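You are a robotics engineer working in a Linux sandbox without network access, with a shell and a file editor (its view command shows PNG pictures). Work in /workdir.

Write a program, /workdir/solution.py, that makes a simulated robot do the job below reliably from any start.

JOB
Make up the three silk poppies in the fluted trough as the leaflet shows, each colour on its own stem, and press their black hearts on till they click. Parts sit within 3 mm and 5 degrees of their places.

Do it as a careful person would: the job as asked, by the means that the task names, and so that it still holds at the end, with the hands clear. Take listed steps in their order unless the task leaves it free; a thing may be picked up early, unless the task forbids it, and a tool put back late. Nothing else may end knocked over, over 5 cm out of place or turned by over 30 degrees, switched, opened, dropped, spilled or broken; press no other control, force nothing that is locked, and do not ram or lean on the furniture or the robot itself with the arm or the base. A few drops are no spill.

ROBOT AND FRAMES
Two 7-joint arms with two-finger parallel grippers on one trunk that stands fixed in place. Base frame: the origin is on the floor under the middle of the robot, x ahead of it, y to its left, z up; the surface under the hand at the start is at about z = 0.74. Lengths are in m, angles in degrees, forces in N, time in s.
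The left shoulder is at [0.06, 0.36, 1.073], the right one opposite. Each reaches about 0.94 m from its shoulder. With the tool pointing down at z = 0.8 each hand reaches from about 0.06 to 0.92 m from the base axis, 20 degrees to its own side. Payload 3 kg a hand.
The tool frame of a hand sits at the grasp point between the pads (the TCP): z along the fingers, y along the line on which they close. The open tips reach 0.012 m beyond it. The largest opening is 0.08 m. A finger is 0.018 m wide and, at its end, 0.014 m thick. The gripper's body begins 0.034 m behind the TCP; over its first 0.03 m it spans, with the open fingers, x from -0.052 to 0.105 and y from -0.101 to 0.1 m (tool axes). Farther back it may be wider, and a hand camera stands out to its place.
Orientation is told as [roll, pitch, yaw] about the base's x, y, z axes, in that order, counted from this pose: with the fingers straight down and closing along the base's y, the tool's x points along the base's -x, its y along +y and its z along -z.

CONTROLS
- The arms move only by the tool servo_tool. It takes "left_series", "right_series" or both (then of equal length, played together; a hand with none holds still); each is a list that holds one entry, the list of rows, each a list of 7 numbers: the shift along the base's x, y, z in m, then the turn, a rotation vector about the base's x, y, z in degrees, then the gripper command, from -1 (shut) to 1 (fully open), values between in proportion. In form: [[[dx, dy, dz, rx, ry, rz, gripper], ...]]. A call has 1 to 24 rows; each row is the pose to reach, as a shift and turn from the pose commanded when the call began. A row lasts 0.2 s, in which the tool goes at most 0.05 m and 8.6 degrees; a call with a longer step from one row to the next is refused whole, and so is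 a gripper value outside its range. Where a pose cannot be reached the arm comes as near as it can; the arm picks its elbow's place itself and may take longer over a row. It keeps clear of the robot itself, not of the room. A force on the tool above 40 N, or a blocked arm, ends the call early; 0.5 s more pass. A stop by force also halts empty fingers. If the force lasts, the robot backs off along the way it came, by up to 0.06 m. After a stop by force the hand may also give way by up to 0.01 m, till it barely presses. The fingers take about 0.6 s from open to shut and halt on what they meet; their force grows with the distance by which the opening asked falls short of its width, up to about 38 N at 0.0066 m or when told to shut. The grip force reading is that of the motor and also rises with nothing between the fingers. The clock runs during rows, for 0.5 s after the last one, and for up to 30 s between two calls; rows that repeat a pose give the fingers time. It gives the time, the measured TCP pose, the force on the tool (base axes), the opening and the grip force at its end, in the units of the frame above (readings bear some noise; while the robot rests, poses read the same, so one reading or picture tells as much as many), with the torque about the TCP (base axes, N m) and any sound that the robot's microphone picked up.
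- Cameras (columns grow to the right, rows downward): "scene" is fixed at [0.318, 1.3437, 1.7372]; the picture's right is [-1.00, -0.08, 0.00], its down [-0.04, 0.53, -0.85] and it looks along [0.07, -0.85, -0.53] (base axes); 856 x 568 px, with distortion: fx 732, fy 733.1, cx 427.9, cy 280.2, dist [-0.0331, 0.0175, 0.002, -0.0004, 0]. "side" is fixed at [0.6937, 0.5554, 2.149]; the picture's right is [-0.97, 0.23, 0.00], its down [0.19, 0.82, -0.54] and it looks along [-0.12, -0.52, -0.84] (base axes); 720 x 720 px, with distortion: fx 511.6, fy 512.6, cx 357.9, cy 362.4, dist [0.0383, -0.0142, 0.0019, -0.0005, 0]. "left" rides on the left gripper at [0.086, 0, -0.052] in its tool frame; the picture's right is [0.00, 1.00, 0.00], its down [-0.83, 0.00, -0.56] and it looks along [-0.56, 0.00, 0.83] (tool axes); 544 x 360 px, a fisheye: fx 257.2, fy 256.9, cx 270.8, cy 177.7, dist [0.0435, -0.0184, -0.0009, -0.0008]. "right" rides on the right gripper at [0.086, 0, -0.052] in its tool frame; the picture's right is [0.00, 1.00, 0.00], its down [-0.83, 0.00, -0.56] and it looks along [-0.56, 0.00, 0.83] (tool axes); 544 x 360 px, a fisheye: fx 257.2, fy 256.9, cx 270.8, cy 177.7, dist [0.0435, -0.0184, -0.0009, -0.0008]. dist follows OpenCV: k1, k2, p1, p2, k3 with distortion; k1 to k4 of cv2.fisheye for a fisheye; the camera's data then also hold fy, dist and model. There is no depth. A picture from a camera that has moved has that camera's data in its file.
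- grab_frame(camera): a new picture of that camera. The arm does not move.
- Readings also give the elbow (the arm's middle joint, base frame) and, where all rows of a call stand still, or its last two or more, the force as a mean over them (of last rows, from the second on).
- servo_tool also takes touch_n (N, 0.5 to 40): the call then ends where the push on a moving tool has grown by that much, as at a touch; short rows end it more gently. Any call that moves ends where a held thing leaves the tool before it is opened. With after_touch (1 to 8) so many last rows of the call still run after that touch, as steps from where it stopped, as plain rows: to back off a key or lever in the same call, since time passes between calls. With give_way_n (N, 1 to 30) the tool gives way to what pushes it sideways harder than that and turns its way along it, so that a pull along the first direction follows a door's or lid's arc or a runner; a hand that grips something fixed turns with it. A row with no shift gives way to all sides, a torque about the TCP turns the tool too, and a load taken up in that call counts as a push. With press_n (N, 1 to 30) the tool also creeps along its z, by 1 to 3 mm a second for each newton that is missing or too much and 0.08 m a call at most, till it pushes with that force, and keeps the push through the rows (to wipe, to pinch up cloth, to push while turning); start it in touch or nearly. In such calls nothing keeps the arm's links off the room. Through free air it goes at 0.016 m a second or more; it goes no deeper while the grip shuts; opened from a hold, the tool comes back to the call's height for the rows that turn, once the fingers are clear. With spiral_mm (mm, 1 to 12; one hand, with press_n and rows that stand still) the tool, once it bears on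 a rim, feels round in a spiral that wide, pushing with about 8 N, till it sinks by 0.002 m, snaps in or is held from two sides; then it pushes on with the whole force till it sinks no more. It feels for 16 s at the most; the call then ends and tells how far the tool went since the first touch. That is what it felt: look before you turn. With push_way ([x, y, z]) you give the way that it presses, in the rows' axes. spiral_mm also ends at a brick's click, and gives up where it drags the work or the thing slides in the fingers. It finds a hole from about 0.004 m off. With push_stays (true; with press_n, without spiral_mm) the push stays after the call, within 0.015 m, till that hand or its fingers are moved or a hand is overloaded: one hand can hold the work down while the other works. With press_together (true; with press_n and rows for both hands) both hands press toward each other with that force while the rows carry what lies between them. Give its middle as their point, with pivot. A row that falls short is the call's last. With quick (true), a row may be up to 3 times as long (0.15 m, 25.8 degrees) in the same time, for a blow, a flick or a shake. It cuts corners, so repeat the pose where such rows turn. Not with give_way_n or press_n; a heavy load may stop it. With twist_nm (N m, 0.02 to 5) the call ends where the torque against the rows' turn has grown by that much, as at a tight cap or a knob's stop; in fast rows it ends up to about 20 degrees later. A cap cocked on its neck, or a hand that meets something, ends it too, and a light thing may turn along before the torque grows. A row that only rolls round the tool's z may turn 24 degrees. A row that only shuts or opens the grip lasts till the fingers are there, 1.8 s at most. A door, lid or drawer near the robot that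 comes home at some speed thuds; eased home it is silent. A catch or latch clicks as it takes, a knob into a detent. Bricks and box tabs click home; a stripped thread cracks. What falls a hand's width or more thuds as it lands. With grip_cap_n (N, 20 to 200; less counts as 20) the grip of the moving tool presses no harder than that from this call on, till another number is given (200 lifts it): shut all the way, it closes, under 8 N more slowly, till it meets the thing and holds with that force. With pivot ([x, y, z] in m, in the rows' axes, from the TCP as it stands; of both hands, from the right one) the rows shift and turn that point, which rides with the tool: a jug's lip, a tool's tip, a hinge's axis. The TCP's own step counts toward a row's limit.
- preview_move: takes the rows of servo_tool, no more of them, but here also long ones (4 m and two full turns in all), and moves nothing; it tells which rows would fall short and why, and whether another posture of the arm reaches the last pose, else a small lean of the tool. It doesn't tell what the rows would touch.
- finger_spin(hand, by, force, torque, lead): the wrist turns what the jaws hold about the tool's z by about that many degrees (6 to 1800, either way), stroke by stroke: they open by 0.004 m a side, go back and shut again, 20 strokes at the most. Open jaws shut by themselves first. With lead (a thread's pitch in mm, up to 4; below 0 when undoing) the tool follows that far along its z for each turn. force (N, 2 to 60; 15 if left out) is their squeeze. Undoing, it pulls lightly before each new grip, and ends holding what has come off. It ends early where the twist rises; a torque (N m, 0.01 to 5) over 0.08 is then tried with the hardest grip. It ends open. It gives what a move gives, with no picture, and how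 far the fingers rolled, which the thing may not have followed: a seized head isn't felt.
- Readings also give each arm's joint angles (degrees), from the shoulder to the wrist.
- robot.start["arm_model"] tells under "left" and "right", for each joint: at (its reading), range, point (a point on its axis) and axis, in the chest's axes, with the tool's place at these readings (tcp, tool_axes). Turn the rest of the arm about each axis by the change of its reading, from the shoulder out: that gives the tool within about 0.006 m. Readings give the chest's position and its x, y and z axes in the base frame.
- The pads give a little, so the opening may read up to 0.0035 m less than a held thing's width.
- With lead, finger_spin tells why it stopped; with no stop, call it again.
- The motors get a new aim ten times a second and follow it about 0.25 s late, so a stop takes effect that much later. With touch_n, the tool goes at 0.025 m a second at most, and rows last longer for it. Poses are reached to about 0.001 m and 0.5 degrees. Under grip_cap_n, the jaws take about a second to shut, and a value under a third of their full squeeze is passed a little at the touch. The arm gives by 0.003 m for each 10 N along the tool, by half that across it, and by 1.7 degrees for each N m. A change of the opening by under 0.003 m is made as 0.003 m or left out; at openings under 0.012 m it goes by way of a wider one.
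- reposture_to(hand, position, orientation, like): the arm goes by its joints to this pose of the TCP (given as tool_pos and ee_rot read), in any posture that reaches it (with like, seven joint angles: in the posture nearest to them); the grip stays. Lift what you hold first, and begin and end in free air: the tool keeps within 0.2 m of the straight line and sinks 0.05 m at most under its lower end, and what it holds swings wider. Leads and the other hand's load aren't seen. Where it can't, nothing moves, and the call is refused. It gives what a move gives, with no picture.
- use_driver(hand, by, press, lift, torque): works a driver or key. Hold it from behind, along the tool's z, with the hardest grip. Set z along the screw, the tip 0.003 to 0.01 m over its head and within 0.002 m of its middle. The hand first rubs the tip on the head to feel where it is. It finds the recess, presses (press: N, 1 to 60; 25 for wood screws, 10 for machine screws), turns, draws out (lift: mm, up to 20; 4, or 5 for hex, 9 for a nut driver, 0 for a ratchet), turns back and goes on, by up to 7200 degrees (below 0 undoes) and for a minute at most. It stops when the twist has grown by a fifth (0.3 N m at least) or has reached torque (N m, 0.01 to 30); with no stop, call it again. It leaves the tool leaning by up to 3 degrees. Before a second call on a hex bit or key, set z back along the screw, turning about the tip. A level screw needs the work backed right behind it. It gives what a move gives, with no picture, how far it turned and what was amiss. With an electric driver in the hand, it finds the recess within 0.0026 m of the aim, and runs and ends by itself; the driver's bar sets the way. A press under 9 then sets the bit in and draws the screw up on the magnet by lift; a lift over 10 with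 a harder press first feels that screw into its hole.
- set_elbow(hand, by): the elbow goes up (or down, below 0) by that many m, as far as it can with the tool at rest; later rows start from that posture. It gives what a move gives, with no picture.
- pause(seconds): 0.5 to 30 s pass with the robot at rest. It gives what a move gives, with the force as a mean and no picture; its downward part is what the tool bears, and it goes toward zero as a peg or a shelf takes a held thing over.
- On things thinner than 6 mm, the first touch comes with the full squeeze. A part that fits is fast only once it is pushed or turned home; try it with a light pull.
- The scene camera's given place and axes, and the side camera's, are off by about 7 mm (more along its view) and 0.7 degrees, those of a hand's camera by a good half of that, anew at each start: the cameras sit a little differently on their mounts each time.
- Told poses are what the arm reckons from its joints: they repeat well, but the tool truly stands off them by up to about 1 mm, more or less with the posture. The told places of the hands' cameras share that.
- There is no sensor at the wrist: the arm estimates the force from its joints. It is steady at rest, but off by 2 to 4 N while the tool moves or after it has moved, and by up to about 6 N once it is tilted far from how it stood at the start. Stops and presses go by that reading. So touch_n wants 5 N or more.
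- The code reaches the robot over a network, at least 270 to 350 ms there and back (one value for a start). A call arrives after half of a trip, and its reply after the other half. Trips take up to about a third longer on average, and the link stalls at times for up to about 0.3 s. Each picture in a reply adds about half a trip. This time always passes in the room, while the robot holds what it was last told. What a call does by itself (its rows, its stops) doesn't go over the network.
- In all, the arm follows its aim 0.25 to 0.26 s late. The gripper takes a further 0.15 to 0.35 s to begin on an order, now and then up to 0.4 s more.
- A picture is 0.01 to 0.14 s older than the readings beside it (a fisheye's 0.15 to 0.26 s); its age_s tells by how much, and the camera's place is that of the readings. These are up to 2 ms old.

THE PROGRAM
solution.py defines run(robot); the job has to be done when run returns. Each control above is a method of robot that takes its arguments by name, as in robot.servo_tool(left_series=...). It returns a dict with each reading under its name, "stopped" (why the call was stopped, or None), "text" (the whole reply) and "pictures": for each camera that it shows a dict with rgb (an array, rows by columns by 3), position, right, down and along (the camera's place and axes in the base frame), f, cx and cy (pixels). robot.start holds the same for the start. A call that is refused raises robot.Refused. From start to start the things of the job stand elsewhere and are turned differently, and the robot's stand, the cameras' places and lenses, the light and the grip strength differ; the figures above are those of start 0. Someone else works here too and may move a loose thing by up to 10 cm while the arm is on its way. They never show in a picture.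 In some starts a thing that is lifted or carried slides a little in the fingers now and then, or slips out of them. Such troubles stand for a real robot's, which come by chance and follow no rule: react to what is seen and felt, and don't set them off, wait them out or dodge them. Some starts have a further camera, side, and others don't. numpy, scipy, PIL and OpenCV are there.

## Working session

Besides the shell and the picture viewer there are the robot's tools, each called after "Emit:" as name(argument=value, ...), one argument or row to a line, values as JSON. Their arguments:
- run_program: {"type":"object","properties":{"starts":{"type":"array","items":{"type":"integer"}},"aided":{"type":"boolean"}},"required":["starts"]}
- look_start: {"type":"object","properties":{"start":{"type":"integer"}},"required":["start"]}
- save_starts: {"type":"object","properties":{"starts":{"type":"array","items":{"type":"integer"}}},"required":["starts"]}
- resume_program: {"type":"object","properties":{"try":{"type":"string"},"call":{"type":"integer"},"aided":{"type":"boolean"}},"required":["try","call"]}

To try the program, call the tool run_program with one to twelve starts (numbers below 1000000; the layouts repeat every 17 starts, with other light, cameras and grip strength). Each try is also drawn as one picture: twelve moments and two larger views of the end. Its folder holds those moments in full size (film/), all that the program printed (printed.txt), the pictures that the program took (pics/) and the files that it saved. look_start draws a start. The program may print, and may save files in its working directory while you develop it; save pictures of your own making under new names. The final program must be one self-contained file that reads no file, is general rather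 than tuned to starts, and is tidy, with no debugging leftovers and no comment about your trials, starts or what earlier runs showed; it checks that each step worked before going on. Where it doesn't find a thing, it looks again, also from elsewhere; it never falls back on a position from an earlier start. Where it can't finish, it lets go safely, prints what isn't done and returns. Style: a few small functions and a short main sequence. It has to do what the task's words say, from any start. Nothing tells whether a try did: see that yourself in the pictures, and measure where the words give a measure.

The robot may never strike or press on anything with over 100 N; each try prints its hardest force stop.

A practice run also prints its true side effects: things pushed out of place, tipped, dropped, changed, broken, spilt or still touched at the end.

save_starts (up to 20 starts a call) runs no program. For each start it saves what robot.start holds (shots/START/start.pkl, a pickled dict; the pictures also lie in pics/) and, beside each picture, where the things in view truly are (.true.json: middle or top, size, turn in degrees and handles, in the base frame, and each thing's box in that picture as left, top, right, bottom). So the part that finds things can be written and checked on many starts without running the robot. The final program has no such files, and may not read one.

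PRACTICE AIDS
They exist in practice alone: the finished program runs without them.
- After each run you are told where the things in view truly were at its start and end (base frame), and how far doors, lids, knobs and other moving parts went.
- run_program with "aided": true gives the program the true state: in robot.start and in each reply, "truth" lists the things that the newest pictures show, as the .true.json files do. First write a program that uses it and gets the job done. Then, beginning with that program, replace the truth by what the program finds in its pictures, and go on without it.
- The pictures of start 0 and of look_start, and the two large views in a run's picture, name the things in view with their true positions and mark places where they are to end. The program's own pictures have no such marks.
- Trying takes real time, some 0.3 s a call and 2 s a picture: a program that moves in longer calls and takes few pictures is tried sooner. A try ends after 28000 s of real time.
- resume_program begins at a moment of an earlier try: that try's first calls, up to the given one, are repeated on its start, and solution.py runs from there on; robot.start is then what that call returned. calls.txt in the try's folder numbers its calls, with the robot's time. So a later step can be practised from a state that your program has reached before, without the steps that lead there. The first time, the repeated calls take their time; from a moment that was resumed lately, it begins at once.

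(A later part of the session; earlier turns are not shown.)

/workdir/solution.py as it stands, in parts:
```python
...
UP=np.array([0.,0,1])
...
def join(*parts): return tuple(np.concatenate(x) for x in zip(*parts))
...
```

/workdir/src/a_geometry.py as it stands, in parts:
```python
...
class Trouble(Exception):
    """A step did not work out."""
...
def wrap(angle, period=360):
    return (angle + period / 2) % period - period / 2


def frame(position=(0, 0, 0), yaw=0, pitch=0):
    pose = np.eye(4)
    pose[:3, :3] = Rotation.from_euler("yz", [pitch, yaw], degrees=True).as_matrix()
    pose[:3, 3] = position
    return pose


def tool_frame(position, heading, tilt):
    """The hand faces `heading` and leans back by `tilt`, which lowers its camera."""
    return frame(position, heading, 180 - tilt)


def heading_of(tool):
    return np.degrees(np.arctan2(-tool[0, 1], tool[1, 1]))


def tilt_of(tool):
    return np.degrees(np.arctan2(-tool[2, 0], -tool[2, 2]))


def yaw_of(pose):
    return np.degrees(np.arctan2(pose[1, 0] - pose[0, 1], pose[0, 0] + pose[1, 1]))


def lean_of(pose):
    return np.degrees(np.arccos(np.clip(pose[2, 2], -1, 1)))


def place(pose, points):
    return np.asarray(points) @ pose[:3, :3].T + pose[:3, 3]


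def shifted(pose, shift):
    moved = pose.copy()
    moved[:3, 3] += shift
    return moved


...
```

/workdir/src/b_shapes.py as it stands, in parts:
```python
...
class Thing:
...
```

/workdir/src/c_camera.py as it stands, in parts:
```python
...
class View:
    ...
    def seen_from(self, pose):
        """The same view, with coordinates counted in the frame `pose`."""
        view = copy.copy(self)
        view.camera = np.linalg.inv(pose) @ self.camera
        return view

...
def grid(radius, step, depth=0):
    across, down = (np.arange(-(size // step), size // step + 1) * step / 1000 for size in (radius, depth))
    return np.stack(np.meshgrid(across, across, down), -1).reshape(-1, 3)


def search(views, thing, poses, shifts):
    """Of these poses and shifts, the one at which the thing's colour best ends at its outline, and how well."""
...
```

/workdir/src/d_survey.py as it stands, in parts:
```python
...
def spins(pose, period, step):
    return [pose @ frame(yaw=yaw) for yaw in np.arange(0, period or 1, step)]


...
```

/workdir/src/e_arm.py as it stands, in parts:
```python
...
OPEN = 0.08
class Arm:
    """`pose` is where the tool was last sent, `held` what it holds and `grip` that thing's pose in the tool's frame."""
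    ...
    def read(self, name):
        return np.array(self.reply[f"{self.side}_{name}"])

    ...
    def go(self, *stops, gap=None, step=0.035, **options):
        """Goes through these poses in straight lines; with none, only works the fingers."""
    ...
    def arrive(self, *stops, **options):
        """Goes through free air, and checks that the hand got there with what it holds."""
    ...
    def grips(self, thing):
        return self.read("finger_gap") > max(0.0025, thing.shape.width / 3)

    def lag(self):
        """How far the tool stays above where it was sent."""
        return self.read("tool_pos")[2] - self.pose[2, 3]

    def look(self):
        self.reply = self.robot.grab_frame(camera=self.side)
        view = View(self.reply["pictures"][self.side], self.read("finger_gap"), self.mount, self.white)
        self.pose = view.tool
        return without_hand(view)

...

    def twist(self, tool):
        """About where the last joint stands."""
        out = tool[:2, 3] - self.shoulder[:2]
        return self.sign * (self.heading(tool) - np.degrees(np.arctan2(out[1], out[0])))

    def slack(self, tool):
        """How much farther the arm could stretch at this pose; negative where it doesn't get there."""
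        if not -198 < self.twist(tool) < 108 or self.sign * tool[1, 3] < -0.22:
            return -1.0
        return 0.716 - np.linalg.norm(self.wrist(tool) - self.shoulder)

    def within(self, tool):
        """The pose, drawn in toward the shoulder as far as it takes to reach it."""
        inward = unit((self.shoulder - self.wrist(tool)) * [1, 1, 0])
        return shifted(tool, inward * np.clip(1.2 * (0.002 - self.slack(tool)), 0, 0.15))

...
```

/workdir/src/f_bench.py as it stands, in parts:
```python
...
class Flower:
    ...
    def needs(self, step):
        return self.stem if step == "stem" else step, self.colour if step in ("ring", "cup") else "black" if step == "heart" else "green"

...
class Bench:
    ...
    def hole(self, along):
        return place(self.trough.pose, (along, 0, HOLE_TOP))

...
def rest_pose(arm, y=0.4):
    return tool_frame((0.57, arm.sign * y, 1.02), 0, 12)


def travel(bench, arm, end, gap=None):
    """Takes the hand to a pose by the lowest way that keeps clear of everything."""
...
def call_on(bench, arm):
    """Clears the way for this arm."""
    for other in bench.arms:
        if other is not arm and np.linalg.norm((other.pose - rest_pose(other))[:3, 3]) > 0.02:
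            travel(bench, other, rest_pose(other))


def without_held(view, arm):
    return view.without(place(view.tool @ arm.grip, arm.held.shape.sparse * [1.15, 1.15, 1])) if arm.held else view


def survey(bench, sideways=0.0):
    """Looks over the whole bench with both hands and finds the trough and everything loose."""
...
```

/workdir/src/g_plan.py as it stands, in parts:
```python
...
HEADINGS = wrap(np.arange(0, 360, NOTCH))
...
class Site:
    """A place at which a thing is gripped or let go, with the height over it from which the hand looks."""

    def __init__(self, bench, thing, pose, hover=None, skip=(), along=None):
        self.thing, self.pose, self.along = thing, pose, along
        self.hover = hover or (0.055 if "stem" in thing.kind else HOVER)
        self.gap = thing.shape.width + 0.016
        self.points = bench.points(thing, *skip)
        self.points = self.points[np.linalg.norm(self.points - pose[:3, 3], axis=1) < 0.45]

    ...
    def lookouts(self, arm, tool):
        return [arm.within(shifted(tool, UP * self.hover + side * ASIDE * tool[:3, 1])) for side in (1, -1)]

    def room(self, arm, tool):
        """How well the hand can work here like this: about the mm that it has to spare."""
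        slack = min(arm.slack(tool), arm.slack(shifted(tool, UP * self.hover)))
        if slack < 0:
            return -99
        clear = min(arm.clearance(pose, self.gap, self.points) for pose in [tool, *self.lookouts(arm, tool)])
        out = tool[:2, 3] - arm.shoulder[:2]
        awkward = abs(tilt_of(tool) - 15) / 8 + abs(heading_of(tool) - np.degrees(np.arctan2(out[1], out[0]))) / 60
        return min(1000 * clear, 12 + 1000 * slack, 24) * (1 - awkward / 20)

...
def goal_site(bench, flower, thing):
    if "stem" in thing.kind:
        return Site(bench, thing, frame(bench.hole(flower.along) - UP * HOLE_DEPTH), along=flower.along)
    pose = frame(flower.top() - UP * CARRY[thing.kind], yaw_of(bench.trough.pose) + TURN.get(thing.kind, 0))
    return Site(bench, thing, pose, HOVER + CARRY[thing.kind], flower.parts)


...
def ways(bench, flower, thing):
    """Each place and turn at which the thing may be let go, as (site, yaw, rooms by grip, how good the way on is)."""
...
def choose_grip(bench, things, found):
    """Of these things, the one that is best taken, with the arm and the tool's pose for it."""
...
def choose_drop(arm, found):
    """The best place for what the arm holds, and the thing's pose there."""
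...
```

```bash
cd /workdir
python3 - <<'E'
s=open('src/e_arm.py').read()
old=s[s.index("    def twist"):s.index("    def slack")]
s=s.replace(old,'''    def twist(self, tool):
        """About where the last joint stands."""
        inward = self.shoulder - tool[:3, 3]
        level = self.heading(tool) - np.degrees(np.arctan2(-inward[1], -inward[0]))
        return self.sign * (level + wrap(np.degrees(np.arctan2(inward @ tool[:3, 1], inward @ tool[:3, 0])) - level))

''').replace("-198 < self.twist(tool) < 108","-200 < self.twist(tool) < 110")
open('src/e_arm.py','w').write(s)
s=open('src/g_plan.py').read()
s=s.replace('''        out = tool[:2, 3] - arm.shoulder[:2]
        awkward = abs(tilt_of(tool) - 15) / 8 + abs(heading_of(tool) - np.degrees(np.arctan2(out[1], out[0]))) / 60
''','''        awkward = abs(tilt_of(tool) - 15) / 8 + abs(arm.twist(tool)) / 50
''')
open('src/g_plan.py','w').write(s)
E
cat > src/h_work.py <<'E'


# ---------------------------------------------------------------- taking and placing

PECKS = [(0, 0), (1.2, 0), (-1.2, 0), (0, 1.1), (0, -1.1), (2.4, 0), (-2.4, 0), (1.3, 1.3), (-1.3, 1.3), (-1.3, -1.3), (1.3, -1.3)]


def look_at(bench, arm, site, tool):
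    """Two views of a site, from either side of the way down to it."""
    call_on(bench, arm)
    first, second = sorted(site.lookouts(arm, tool), key=lambda pose: np.linalg.norm((pose - arm.pose)[:3, 3]))
    travel(bench, arm, first, None if arm.held else site.gap)
    view = arm.look()
    arm.arrive(second)
    return [view, arm.look()]


def locate(views, thing, radius=13):
    """Finds a thing again near where it was, in close views, to a fraction of a mm."""
    lean = 2 if "stem" in thing.kind else 0
    turns = [thing.pose @ frame(yaw=yaw) for yaw in ((-10, 0, 10) if thing.shape.spin else (0,))]
    pose, _ = search(views, thing, turns, grid(radius, 1.3))
    pose, _ = search(views, thing, [pose], grid(4, 1, 4))
    turns = spins(pose, 360, 72) if thing.shape.spin == 72 else [pose]
    pose, share = max((fit(views, thing, turn, (3, 3, 3, lean, lean, 6 * bool(thing.shape.spin))) for turn in turns),
                      key=lambda result: result[1])
    if share < 0.3:
        raise Trouble(f"the {thing} is not where it was")
    thing.pose = pose
    return pose


def feel_grip(arm, views, spread):
    """Measures how the held thing sits in the fingers. The spread counts from the hand: ahead, across and up."""
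    level = np.linalg.inv(tool_frame((0, 0, 0), 0, tilt_of(views[-1].tool)))
    views = [view.seen_from(view.tool @ level) for view in views]
    pose, share = fit(views, arm.held, np.linalg.inv(level) @ arm.grip, spread)
    arm.grip = level @ pose
    return share


def pick(bench, things, found):
    """Takes up the handiest of these things; returns the arm that holds it."""
    site, arm, tool = choose_grip(bench, things, found)
    views = look_at(bench, arm, site, tool)
    thing, pose = site.thing, locate(views, site.thing)
    site = Site(bench, thing, pose)
    tool = site.tool(heading_of(tool), tilt_of(tool))
    if site.room(arm, tool) < 1:
        raise Trouble(f"the {thing} lies closer to something than it seemed")
    arm.arrive(shifted(tool, UP * site.hover))
    arm.arrive(tool, step=0.012)
    arm.go(gap=0, grip_cap_n=20 if thing.shape.spin else 200)
    if abs(arm.read("finger_gap") - thing.shape.width) > 0.005:
        raise Trouble(f"the fingers did not close on the {thing}")
    view = arm.look()
    arm.held, arm.grip = thing, np.linalg.inv(view.tool) @ pose
    arm.grip[1, 3] -= place(arm.grip, UP * thing.shape.hold)[1]
    feel_grip(arm, [view], (0.3, 1, 0.3, 2, 1, 0) if "stem" in thing.kind else (0.4, 1, 0.5, 0.3, 0.3, 8 * bool(thing.shape.spin)))
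    arm.arrive(shifted(arm.pose, UP * site.hover), step=0.015)
    return arm


def held_spread(thing):
    return (0.3, 0.3, 2, 1, 3, 0) if "stem" in thing.kind else (0.15, 0.3, 1.5, 0.5, 2, 2 * bool(thing.shape.spin))


def mouth(bench, site, views):
    """The point at which the held thing's foot has to enter: a hole's middle, or the top of a stem."""
    if site.stem is None:
        return locate(views, Thing("eyelet", "white", frame(bench.hole(site.along))))[:3, 3]
    return place(locate(views, site.stem), UP * site.stem.shape.height)


def peck(arm, tool, count):
    """Dips the held thing into its place, trying round about where it meets a rim; returns where it went in."""
    for ahead, across in PECKS[:count]:
        aim = shifted(tool, frame(yaw=heading_of(tool))[:3, :3] @ (ahead, across, 0) / 1000)
        arm.arrive(shifted(aim, UP * 0.004))
        arm.go(shifted(aim, -UP * 0.0042), step=0.004)
        if arm.lag() < 0.0019:
            return aim
        arm.go(shifted(aim, UP * 0.004))
    return None


def thread(bench, arm, site, pose):
    """Puts the held part on its stem, or the held stem in its hole."""
    depth = HOLE_DEPTH - 0.001 if site.stem is None else CARRY[arm.held.kind]
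    for count in (5, len(PECKS)):
        views = look_at(bench, arm, site, pose @ np.linalg.inv(arm.grip))
        for closer in (True, False):
            feel_grip(arm, views, held_spread(arm.held))
            tool = frame(mouth(bench, site, [without_held(view, arm) for view in views]), yaw_of(pose)) @ np.linalg.inv(arm.grip)
            if closer:
                if site.room(arm, shifted(tool, -UP * depth)) < 1:
                    raise Trouble(f"the {arm.held} sits too badly in the fingers")
                arm.arrive(shifted(tool, UP * (site.hover - depth)), shifted(tool, UP * 0.008), step=0.02)
                views.append(arm.look())
        tool = peck(arm, tool, count)
        if tool is not None:
            if depth > 0.005:
                arm.go(shifted(tool, -UP * depth), step=0.005, touch_n=9)
            return
    raise Trouble(f"the {arm.held} does not go in")


def set_down(bench, arm, site, pose):
    """Stands the held part on the table."""
    call_on(bench, arm)
    travel(bench, arm, shifted(pose @ np.linalg.inv(arm.grip), UP * site.hover))
    feel_grip(arm, [arm.look()], held_spread(arm.held))
    arm.go(shifted(pose @ np.linalg.inv(arm.grip), UP * 0.0005), step=0.01)


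def let_go(arm, rise):
    thing = arm.held
    thing.pose = arm.pose @ arm.grip
    arm.held = None
    arm.go(gap=arm.read("finger_gap") + (0.007 if thing.kind == "heart" else 0.014))
    arm.arrive(shifted(arm.pose, UP * rise), step=0.015)


def check_seat(bench, arm, flower, part):
    """Looks from the front whether the part sits where it belongs."""
    seat = part.pose if "stem" in part.kind else frame(flower.seat(part.kind), yaw_of(part.pose))
    heading = yaw_of(bench.trough.pose) + 90
    front = place(seat, UP * part.shape.hold) + frame(yaw=heading)[:3, :3] @ (-0.1, 0, 0.055)
    travel(bench, arm, arm.within(tool_frame(front, heading, 15)), OPEN)
    views = [arm.look()]
    part.pose, score = search(views, part, [seat], grid(3, 1, 4))
    part.pose, share = fit(views, part, part.pose, (1, 1, 3, 1, 1, 5 * bool(part.shape.spin)), (3, 2, 1.5))
    return score, share, seat


def press_heart(bench, arm, flower):
    """Presses the heart home with the shut fingertips, a few newtons at a time, till it clicks."""
    heart = flower.parts[-1]
    site = Site(bench, heart, heart.pose, skip=flower.parts)
    tool = max((site.tool(heading, tilt) for heading in HEADINGS for tilt in (0, 5, 10, 15, 20, 25)),
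               key=lambda tool: site.room(arm, tool) - tilt_of(tool) / 3)
    views = look_at(bench, arm, site, shifted(tool, UP * 0.005))
    crown = place(locate(views, heart, 6), UP * heart.shape.height)
    tool[:3, 3] = crown - 0.012 * tool[:3, 2]
    arm.arrive(shifted(tool, UP * 0.03), gap=0, grip_cap_n=200)
    arm.arrive(shifted(tool, UP * 0.005), step=0.01)
    rest = arm.read("ft_force")[2]
    for depth in np.arange(0.004, 0.026, 0.003):
        arm.go(shifted(tool, -UP * depth), step=0.003)
        if "snap" in arm.reply["text"] or arm.read("ft_force")[2] - rest > 32:
            break
    clicked = "snap" in arm.reply["text"]
    arm.go(shifted(tool, UP * 0.04), step=0.01)
    return clicked


# ---------------------------------------------------------------- the job

def recover(bench):
    """After a mishap: lifts the hands clear and finds everything again."""
    for arm in bench.arms:
        if arm.held and not arm.grips(arm.held):
            arm.held = None
        if not arm.held and arm.gap == 0:
            arm.go(gap=arm.read("finger_gap") + 0.014)
        arm.go(arm.within(shifted(arm.pose, UP * 0.05 * (arm.pose[2, 3] < 1))), step=0.015)
    survey(bench)


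def carry(bench, flower, step):
    """Takes the flower's next part one leg of its way; returns the arm and the part once that is in place."""
    arm = next((arm for arm in bench.arms if arm.held), None)
    things = [arm.held] if arm else [thing for thing in bench.loose if (thing.kind, thing.colour) == flower.needs(step) and thing.pose is not None]
    if not things:
        raise Trouble(f"the {step} for the {flower} is not to be seen")
    goal, found = ways(bench, flower, things[0])
    arm = arm or pick(bench, things, found)
    part = arm.held
    site, pose = choose_drop(arm, found)
    (thread if site is goal or step == "stem" else set_down)(bench, arm, site, pose)
    let_go(arm, site.hover)
    if site is not goal:
        return False
    check_seat(bench, arm, flower, part)
    bench.loose.remove(part)
    flower.parts.append(part)
    if step == "heart":
        press_heart(bench, arm, flower)
    return True


def add_part(bench, flower, step):
    for _ in range(7):
        try:
            if carry(bench, flower, step):
                return
        except Trouble as trouble:
            print(f"{flower}, {step}: {trouble}")
            recover(bench)
    raise Trouble(f"the {step} of the {flower} is not in place")


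def run(robot):
    bench = Bench(robot)
    try:
        survey(bench)
        for step in STEPS:
            for flower in bench.flowers:
                add_part(bench, flower, step)
    except Trouble as trouble:
        print("Not finished:", trouble)
    for arm in bench.arms:
        travel(bench, arm, rest_pose(arm))
E
python3 - <<'E'
s=open('/workdir/src/g_plan.py').read()
s=s.replace('''skip=(), along=None):
        self.thing, self.pose, self.along = thing, pose, along''','''skip=(), along=None, stem=None):
        self.thing, self.pose, self.along, self.stem = thing, pose, along, stem''').replace("HOVER + CARRY[thing.kind], flower.parts)","HOVER + CARRY[thing.kind], flower.parts, stem=flower.parts[0])")
open('/workdir/src/g_plan.py','w').write(s)
E
cat > dev.py <<'E'


# ======== DEV TAIL (not in the final file)
import pickle, time, traceback, builtins
_LOG = open('log.txt', 'w'); _FITS = []; _S = dict(call=0, robot=None, t=0, pecks=[], bench=None)
def log(*a):
    _LOG.write('[%d %.0fs] ' % (_S['call'], _S['t']) + ' '.join(str(x) for x in a) + '\n'); _LOG.flush()
def print(*a):
    log('PRINT', *a); builtins.print('[%d]' % _S['call'], *[str(x)[:150] for x in a])
def _r(x, k=1): return np.round(np.asarray(x, float), k).tolist()
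def _p(pose): return '%s y%.1f l%.1f' % (_r(pose[:3, 3] * 1000), yaw_of(pose), lean_of(pose))
class _Robot:
    def __init__(s, r): s.r = r; s.start = r.start; s.Refused = r.Refused
    def __getattr__(s, name):
        def f(**k):
            _S['call'] += 1; rep = getattr(s.r, name)(**k); _S['t'] = rep.get('time', _S['t'])
            for p in rep.get('pictures', {}).values(): p['call'] = _S['call']
            heard = [l for l in rep['text'].split('\n') if 'heard' in l]
            if rep.get('stopped') or heard: log('   !', rep.get('stopped'), heard)
            return rep
        return f
_fit = fit
def fit(views, thing, pose, spread, *a):
    out, share = _fit(views, thing, pose, spread, *a)
    caller = traceback.extract_stack(limit=4); names = [c.name for c in caller]
    if 'sightings' not in names:
        vs = []
        for v in views:
            d = {k: x for k, x in v.__dict__.items() if k not in ('rgb', 'tints', 'clear', 'picture')}
            d['picture'] = {k: x for k, x in v.picture.items() if k != 'rgb'}; d['clear'] = cv2.imencode('.png', v.clear)[1]; vs.append(d)
        _FITS.append(dict(call=_S['call'], who=[n for n in names[:-1] if n[0] != '<'][-1], views=vs, kind=thing.kind, colour=thing.colour, pose=pose, spread=spread, out=out, share=share, args=a))
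    return out, share
def _wrap(name, before=None, after=None):
    f = globals()[name]
    def g(*a, **k):
        st = before(*a, **k) if before else None
        out = f(*a, **k)
        if after: after(st, out, *a, **k)
        return out
    g.__name__ = name; globals()[name] = g
def _lev(arm): return tool_frame((0, 0, 0), 0, tilt_of(arm.pose)) @ arm.grip
def _lp(P): return '%s rot%s' % (_r(P[:3, 3] * 1000), _r(Rotation.from_matrix(P[:3, :3]).as_euler('zyx', degrees=True)[::-1]))
_wrap('survey', None, lambda st, out, b, *a: log('SURVEY trough', _p(b.trough.pose), '|', '; '.join('%s %s' % (t, None if t.pose is None else _p(t.pose)) for t in b.loose)))
_wrap('locate', lambda v, t, *a: t.pose.copy(), lambda st, out, v, t, *a: log('  locate', t, len(v), _p(out), 'd', _r((out - st)[:3, 3] * 1000), 'share %.2f' % max(f['share'] for f in _FITS[-5:] if f['kind'] == t.kind and f['call'] == _S['call'])))
_wrap('feel_grip', lambda arm, *a: _lev(arm), lambda st, out, arm, v, *a: log('  grip', arm.held, len(v), _lp(_lev(arm)), 'd', _r((_lev(arm) - st)[:3, 3] * 1000), 'share %.2f gap %.1f' % (out or 0, 1000 * arm.read('finger_gap'))))
_wrap('choose_grip', None, lambda st, out, *a: log('PICK', out[0].thing, out[1].side, _p(out[0].pose), 'h%.0f t%.0f room %.0f' % (heading_of(out[2]), tilt_of(out[2]), out[0].room(out[1], out[2]))))
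_wrap('choose_drop', None, lambda st, out, arm, *a: log(' DROP', _p(out[1]), 'h%.0f t%.0f room %.0f' % (heading_of(T := out[1] @ np.linalg.inv(arm.grip)), tilt_of(T), out[0].room(arm, T))))
def _pk(st, out, arm, tool, *a):
    d = None if out is None else _r(frame(yaw=-heading_of(tool))[:3, :3] @ (out - tool)[:3, 3] * 1000)[:2]
    log('  PECK', arm.held, d); _S['pecks'].append(arm.held.kind[:2] + ('' if d == [0, 0] else str(d)))
_wrap('peck', None, _pk)
_lag = Arm.lag
def _l(s): x = _lag(s); log('   lag %.1f F' % (x * 1000), s.read('ft_force').tolist()); return x
Arm.lag = _l
_wrap('check_seat', None, lambda st, out, b, arm, f, part: log('  SEAT', part, _p(part.pose), 'd', _r((part.pose - out[2])[:3, 3] * 1000), 'score %.2f share %.2f' % out[:2], 'yaw err %.1f' % wrap(yaw_of(part.pose) - yaw_of(b.trough.pose) - TURN.get(part.kind, 0), part.shape.spin or 1e-9)))
_wrap('press_heart', None, lambda st, out, b, arm, *a: (log('  PRESS', out, 'h%.0f t%.0f' % (heading_of(arm.pose), tilt_of(arm.pose))), _S['pecks'].append('CLICK' if out else 'NOCLICK')))
_run = run
def run(robot):
    t0 = time.time()
    try: _run(_Robot(robot))
    except Exception: builtins.print(traceback.format_exc()[-1500:]); log(traceback.format_exc())
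    finally:
        pickle.dump(_FITS, open('fits.pkl', 'wb')); builtins.print('calls', _S['call'], 'sim', _S['t'], 'real %.0f' % (time.time() - t0), ' '.join(_S['pecks']))
E
cat > mk.sh <<'E'
#!/bin/sh
cd /workdir; cat src/[a-y]_*.py > clean.py
if [ "$1" = final ]; then cp clean.py solution.py; else cat clean.py dev.py $1 > solution.py; fi
python3 -m py_compile solution.py && wc -l clean.py
E
chmod +x mk.sh; ./mk.sh; grep -n "heard" -r runs/017_start9/printed.txt | head -3 | cut -c1-400
```

```text
987 clean.py
13:z 0.9700 l 967.6 [0.7134, -0.0341, 0.979] F [-0.4, 1.3, 14.7] gap 0.0 25.6  ['heard: snap']
```

Emit:
run_program(
  starts=[9,3],
)

```text
start 9: the program ran to its end; ended at 5 s after 3 calls; force stops 0; side effects: none; picture: runs/021_start9/film.png
truly, at the start (base frame, m): fluted trough middle [0.713, -0.034, 0.767], turned -102.0 degrees; short stem middle [0.86, 0.198, 0.812], turned -90.0 degrees; leaf pair middle [0.791, 0.153, 0.748], turned -77.0 degrees; flower calyx middle [0.603, 0.04, 0.744], turned -98.0 degrees; wide petal ring middle [0.785, -0.326, 0.748], turned -73.0 degrees; small petal cup middle [0.595, -0.417, 0.751], turned -95.0 degrees; long stem middle [0.86, 0.299, 0.842], turned -90.0 degrees; leaf pair middle [0.748, 0.253, 0.748], turned -49.0 degrees; flower calyx middle [0.744, 0.139, 0.744], turned -63.0 degrees; wide petal ring middle [0.855, -0.457, 0.748], turned -43.0 degrees; small petal cup middle [0.599, -0.208, 0.751], turned -39.0 degrees; medium stem middle [0.86, 0.247, 0.827], turned -90.0 degrees; leaf pair middle [0.671, 0.389, 0.748], turned 2.0 degrees; flower calyx middle [0.671, 0.213, 0.744], turned -27.0 degrees; wide petal ring middle [0.773, -0.217, 0.748], turned -15.0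 degrees; small petal cup middle [0.589, -0.337, 0.751], turned -32.0 degrees
truly, at the end (base frame, m): fluted trough middle [0.713, -0.034, 0.767], turned -102.0 degrees; short stem middle [0.86, 0.198, 0.812], turned -90.0 degrees; leaf pair middle [0.791, 0.153, 0.748], turned -77.0 degrees; flower calyx middle [0.603, 0.04, 0.744], turned -98.0 degrees; wide petal ring middle [0.785, -0.326, 0.748], turned -73.0 degrees; small petal cup middle [0.595, -0.417, 0.751], turned -95.0 degrees; long stem middle [0.86, 0.299, 0.842], turned -90.0 degrees; leaf pair middle [0.748, 0.253, 0.748], turned -49.0 degrees; flower calyx middle [0.744, 0.139, 0.744], turned -63.0 degrees; wide petal ring middle [0.855, -0.457, 0.748], turned -43.0 degrees; small petal cup middle [0.599, -0.208, 0.751], turned -39.0 degrees; medium stem middle [0.86, 0.247, 0.827], turned -90.0 degrees; leaf pair middle [0.671, 0.389, 0.748], turned 2.0 degrees; flower calyx middle [0.671, 0.213, 0.744], turned -27.0 degrees; wide petal ring middle [0.773, -0.217, 0.748], turned -15.0 degrees; small petal cup middle [0.589, -0.337, 0.751], turned -32.0 degrees
Traceback (most recent call last):
  File "solution.py", line 1047, in run
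    try: _run(_Robot(robot))
         ~~~~^^^^^^^^^^^^^^^
  File "solution.py", line 980, in run
    survey(bench)
    ~~~~~~^^^^^^^
  File "solution.py", line 1024, in g
    out = f(*a, **k)
  File "solution.py", line 669, in survey
    views.append(without_held(arm.look(), arm))
                              ~~~~~~~~^^
  File "solution.py", line 482, in look
    view = View(self.reply["pictures"][self.side], self.read("finger_gap"), self.mount, self.white)
                                                   ~~~~~~~~~^^^^^^^^^^^^^^
  File "solution.py", line 427, in read
    return np.array(self.reply[f"{self.side}_{name}"])
                    ~~~~~~~~~~^^^^^^^^^^^^^^^^^^^^^^^
KeyError: 'left_finger_gap'

calls 3 sim 4.7 real 3

start 3: the program ran to its end; ended at 5 s after 3 calls; force stops 0; side effects: none; picture: runs/021_start3/film.png
truly, at the start (base frame, m): fluted trough middle [0.731, -0.046, 0.767], turned -102.0 degrees; short stem middle [0.86, 0.198, 0.812], turned -90.0 degrees; leaf pair middle [0.76, 0.159, 0.748], turned -63.0 degrees; flower calyx middle [0.673, 0.182, 0.744], turned -81.0 degrees; wide petal ring middle [0.822, -0.33, 0.748], turned -73.0 degrees; small petal cup middle [0.611, -0.379, 0.751], turned -54.0 degrees; long stem middle [0.86, 0.299, 0.842], turned -90.0 degrees; leaf pair middle [0.754, 0.245, 0.748], turned -14.0 degrees; flower calyx middle [0.628, 0.179, 0.744], turned 0.0 degrees; wide petal ring middle [0.84, -0.448, 0.748], turned -62.0 degrees; small petal cup middle [0.608, -0.112, 0.751], turned -4.0 degrees; medium stem middle [0.86, 0.247, 0.827], turned -90.0 degrees; leaf pair middle [0.657, 0.348, 0.748], turned 5.0 degrees; flower calyx middle [0.773, 0.302, 0.744], turned -15.0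 degrees; wide petal ring middle [0.78, -0.239, 0.748], turned -34.0 degrees; small petal cup middle [0.659, -0.304, 0.751], turned 34.0 degrees
truly, at the end (base frame, m): fluted trough middle [0.731, -0.046, 0.767], turned -102.0 degrees; short stem middle [0.86, 0.198, 0.812], turned -90.0 degrees; leaf pair middle [0.76, 0.159, 0.748], turned -63.0 degrees; flower calyx middle [0.673, 0.182, 0.744], turned -81.0 degrees; wide petal ring middle [0.822, -0.33, 0.748], turned -73.0 degrees; small petal cup middle [0.611, -0.379, 0.751], turned -54.0 degrees; long stem middle [0.86, 0.299, 0.842], turned -90.0 degrees; leaf pair middle [0.754, 0.245, 0.748], turned -14.0 degrees; flower calyx middle [0.628, 0.179, 0.744], turned 0.0 degrees; wide petal ring middle [0.84, -0.448, 0.748], turned -62.0 degrees; small petal cup middle [0.608, -0.112, 0.751], turned -4.0 degrees; medium stem middle [0.86, 0.247, 0.827], turned -90.0 degrees; leaf pair middle [0.657, 0.348, 0.748], turned 5.0 degrees; flower calyx middle [0.773, 0.302, 0.744], turned -15.0 degrees; wide petal ring middle [0.78, -0.239, 0.748], turned -34.0 degrees; small petal cup middle [0.659, -0.304, 0.751], turned 34.0 degrees
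Traceback (most recent call last):
  File "solution.py", line 1047, in run
    try: _run(_Robot(robot))
         ~~~~^^^^^^^^^^^^^^^
  File "solution.py", line 980, in run
    survey(bench)
    ~~~~~~^^^^^^^
  File "solution.py", line 1024, in g
    out = f(*a, **k)
  File "solution.py", line 669, in survey
    views.append(without_held(arm.look(), arm))
                              ~~~~~~~~^^
  File "solution.py", line 482, in look
    view = View(self.reply["pictures"][self.side], self.read("finger_gap"), self.mount, self.white)
                                                   ~~~~~~~~~^^^^^^^^^^^^^^
  File "solution.py", line 427, in read
    return np.array(self.reply[f"{self.side}_{name}"])
                    ~~~~~~~~~~^^^^^^^^^^^^^^^^^^^^^^^
KeyError: 'left_finger_gap'

calls 3 sim 4.3 real 2
```

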